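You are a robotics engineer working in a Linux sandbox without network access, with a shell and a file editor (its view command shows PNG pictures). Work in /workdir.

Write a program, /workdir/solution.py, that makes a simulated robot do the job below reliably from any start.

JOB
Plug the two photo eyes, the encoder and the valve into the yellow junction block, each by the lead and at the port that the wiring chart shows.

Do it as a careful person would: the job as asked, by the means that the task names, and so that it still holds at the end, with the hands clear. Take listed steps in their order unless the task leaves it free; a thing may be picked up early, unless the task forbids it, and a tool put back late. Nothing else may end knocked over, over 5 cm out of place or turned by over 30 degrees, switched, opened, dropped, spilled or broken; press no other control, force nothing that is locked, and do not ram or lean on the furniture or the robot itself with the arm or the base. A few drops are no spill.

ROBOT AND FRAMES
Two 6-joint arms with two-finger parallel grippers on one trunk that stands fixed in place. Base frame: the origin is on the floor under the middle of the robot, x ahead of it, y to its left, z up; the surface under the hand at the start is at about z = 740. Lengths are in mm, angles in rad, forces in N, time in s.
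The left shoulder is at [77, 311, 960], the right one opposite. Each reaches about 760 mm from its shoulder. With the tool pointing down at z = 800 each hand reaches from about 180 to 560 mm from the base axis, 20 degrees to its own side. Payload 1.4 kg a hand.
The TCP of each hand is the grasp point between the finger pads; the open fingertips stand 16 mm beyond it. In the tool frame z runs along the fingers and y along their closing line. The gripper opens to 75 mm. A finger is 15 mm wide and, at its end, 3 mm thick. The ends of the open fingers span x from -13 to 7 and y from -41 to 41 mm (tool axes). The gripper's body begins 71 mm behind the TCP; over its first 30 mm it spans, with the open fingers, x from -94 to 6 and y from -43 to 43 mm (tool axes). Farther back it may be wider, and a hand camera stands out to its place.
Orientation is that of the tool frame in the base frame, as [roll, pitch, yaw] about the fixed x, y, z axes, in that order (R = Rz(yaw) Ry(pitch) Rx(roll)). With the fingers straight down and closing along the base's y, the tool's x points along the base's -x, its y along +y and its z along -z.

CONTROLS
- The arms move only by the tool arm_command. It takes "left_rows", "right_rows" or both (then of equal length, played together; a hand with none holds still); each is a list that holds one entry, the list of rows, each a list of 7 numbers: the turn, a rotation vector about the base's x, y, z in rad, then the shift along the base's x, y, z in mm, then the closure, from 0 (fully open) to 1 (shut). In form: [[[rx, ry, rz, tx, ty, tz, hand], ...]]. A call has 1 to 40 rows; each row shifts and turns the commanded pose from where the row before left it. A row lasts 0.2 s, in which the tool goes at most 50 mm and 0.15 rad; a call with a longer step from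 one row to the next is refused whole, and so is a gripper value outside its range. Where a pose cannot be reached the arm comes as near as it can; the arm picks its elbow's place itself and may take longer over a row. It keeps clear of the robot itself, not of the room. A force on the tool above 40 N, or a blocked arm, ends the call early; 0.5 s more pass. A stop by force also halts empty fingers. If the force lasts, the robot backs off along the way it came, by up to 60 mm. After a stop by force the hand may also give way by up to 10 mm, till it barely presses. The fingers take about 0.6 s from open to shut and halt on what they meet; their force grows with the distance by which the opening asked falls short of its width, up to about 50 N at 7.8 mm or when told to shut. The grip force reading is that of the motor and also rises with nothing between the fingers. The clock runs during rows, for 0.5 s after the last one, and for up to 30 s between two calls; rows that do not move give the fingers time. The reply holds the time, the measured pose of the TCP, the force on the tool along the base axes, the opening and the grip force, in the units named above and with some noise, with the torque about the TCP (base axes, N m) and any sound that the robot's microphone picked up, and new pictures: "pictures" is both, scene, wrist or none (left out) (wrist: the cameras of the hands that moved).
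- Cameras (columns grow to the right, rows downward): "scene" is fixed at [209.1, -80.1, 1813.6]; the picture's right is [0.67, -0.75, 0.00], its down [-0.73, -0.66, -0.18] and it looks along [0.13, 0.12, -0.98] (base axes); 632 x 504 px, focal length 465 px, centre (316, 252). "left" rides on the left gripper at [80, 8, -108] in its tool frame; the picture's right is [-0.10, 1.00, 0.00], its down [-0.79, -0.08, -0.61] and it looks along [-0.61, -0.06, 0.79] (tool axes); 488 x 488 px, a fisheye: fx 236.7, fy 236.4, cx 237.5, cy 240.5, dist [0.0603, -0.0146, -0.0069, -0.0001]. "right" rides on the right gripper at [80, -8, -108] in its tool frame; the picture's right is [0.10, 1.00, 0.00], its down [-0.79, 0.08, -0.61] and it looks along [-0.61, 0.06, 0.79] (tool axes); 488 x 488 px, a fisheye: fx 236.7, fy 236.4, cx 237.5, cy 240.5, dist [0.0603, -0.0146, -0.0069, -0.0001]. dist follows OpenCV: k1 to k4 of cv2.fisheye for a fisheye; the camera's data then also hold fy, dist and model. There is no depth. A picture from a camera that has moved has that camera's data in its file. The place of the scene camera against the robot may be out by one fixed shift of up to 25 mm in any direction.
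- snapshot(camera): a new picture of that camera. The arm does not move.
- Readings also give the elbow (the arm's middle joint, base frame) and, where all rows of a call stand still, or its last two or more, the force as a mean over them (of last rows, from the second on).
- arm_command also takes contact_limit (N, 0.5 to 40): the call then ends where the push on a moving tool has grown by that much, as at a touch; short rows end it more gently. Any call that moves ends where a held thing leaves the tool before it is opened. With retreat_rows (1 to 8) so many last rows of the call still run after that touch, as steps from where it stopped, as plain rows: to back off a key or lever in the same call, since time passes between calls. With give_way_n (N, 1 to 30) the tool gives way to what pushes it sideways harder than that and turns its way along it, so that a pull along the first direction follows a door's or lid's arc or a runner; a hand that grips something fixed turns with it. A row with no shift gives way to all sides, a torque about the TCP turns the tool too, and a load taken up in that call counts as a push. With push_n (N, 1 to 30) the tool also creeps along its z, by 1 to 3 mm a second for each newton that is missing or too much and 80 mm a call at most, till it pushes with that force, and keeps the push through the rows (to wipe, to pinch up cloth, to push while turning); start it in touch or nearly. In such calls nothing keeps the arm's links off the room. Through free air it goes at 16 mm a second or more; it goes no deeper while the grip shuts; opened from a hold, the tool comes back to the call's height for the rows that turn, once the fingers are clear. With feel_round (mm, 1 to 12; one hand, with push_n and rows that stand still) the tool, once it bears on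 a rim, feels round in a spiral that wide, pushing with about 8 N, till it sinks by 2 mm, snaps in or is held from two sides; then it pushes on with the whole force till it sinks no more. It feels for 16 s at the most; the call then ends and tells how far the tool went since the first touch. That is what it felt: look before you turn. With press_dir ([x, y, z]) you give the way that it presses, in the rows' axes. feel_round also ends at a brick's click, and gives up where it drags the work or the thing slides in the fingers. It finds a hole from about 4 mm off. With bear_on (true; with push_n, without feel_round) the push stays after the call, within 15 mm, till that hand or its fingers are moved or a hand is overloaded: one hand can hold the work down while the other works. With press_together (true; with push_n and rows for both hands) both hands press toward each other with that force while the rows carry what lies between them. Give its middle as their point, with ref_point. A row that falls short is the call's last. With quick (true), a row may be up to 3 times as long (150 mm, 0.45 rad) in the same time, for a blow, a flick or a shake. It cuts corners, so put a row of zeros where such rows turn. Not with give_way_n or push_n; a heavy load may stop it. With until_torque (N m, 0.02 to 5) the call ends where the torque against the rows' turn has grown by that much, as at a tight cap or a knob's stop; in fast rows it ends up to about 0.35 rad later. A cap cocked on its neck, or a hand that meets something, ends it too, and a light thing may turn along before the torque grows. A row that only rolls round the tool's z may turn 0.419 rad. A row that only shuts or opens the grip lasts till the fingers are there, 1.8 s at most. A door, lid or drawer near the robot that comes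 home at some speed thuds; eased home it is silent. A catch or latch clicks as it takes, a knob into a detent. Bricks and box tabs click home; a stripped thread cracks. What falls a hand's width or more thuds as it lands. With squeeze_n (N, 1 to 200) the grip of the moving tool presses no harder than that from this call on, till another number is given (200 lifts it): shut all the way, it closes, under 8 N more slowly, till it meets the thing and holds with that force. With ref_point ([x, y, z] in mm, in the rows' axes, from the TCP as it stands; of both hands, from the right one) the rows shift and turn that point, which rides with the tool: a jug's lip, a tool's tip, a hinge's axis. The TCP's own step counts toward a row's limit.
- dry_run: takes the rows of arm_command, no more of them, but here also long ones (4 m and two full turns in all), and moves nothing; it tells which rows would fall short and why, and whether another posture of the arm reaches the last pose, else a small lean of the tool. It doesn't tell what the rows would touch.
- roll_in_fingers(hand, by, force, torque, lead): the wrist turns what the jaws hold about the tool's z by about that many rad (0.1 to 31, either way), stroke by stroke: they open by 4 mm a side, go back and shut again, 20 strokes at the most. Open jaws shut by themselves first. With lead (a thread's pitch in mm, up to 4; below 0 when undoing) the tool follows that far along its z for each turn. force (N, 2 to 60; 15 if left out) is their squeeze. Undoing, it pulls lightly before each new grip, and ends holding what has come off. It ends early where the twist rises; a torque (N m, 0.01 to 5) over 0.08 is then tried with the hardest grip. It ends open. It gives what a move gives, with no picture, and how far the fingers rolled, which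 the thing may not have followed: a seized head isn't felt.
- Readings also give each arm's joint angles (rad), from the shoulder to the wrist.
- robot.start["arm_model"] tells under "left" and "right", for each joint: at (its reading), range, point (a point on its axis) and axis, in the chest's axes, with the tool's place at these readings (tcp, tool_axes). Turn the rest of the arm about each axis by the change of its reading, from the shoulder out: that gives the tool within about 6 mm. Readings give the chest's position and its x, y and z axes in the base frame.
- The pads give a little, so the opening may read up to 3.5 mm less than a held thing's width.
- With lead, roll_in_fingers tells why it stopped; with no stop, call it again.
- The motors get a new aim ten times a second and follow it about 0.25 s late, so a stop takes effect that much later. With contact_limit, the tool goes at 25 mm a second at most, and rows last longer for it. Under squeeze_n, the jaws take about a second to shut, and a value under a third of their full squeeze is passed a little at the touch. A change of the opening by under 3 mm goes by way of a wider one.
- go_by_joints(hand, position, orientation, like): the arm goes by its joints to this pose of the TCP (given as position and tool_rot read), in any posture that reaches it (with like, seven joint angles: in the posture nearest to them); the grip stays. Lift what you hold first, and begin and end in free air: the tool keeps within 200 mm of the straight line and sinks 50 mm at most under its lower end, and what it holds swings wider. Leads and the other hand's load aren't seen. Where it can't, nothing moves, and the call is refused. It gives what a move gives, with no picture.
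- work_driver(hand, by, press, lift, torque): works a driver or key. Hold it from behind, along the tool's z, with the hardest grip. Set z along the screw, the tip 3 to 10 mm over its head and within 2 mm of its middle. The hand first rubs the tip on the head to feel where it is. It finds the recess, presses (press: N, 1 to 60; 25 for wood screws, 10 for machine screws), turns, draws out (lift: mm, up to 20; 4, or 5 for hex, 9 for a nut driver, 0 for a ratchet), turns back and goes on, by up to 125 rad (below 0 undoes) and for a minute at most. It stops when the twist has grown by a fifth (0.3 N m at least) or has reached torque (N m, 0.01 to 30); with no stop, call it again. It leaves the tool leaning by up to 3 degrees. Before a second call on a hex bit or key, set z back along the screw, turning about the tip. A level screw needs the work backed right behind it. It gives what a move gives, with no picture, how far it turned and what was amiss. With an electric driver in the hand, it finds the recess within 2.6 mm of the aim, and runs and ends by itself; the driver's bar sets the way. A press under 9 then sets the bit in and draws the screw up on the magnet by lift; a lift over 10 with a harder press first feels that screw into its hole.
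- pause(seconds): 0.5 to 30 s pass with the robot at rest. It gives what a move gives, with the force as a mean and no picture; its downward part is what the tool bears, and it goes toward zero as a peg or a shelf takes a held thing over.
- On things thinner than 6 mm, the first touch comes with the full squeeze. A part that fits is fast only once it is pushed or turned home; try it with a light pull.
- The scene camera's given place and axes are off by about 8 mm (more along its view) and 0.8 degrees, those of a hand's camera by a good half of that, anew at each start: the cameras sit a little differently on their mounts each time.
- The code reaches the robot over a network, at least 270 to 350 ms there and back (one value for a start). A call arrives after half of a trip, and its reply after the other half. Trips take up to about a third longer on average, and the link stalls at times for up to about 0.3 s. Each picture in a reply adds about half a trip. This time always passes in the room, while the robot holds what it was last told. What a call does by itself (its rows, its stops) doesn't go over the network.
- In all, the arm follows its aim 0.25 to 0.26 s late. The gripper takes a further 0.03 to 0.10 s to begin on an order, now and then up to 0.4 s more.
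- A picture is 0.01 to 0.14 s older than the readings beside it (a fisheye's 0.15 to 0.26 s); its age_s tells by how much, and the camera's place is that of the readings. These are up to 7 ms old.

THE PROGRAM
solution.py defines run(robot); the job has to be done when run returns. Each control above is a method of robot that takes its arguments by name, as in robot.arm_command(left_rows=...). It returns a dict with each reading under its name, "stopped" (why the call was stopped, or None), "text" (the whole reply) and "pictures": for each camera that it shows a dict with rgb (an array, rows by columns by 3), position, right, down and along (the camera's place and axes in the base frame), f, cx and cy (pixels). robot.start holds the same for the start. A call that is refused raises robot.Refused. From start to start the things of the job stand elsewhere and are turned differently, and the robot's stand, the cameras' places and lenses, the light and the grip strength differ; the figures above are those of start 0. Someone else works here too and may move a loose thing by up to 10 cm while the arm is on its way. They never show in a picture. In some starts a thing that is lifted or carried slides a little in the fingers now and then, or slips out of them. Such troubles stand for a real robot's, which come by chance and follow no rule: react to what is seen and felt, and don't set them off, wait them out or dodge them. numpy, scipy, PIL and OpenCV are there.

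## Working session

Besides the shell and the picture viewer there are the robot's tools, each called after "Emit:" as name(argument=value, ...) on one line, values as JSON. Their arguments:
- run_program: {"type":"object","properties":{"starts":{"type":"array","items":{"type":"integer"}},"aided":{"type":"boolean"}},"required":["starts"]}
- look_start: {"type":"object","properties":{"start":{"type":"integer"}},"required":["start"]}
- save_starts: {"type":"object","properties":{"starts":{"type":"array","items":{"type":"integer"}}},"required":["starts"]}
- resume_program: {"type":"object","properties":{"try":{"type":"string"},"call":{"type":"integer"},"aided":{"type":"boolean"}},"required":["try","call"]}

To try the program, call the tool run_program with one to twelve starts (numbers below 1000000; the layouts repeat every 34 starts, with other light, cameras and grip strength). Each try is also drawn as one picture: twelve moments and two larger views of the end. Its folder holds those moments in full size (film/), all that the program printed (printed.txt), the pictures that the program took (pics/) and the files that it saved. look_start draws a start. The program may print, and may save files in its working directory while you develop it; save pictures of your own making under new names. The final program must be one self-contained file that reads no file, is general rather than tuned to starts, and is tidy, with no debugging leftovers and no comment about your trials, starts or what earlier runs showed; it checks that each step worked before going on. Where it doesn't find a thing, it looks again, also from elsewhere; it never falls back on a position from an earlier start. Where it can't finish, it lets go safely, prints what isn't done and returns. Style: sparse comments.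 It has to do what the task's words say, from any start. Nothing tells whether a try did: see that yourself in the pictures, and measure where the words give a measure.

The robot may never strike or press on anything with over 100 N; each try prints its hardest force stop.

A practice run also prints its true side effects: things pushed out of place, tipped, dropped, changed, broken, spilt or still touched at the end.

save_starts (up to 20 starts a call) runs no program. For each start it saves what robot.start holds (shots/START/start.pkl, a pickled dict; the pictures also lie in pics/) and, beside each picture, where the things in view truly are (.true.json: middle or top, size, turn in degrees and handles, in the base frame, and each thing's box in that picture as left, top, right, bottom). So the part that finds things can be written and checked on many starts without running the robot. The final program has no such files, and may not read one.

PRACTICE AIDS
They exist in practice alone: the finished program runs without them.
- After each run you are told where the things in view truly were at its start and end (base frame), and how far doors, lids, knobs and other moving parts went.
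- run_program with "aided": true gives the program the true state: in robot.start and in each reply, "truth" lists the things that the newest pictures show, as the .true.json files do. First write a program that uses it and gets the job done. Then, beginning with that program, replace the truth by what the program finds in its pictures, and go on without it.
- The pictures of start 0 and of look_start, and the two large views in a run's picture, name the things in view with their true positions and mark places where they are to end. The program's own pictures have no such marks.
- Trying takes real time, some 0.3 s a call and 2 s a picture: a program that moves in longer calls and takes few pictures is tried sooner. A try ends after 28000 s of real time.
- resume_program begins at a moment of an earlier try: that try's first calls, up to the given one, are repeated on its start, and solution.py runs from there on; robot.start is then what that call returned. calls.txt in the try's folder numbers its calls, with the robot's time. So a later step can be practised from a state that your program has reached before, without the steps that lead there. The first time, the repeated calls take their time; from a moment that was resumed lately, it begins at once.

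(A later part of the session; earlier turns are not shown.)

View /workdir/view/a.png

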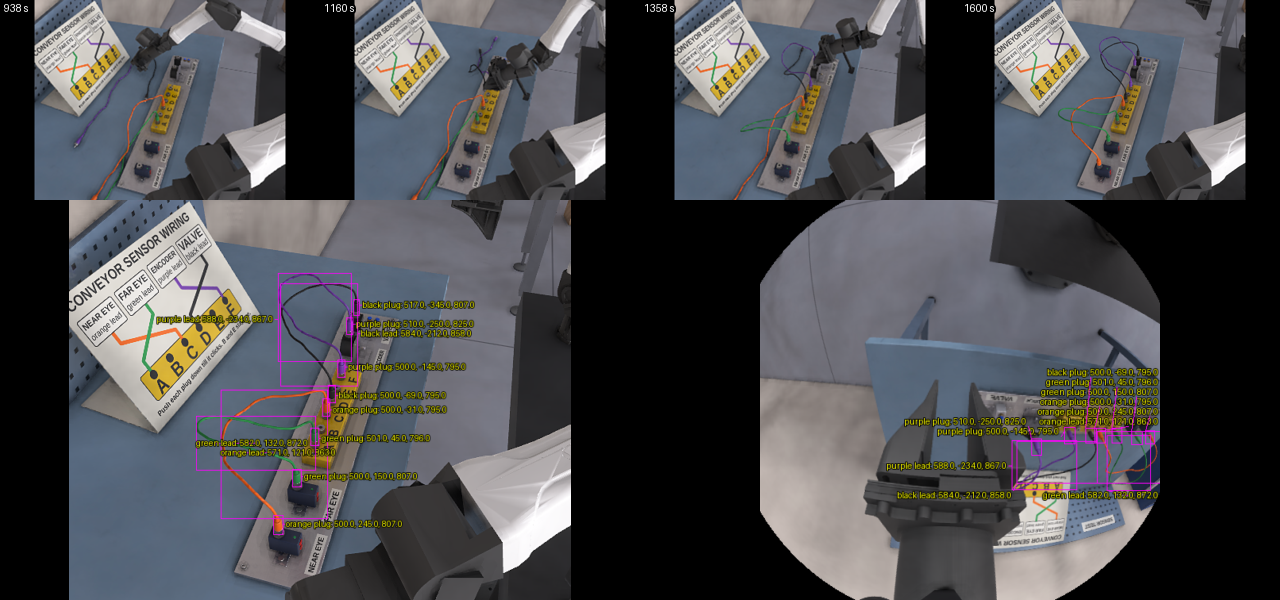

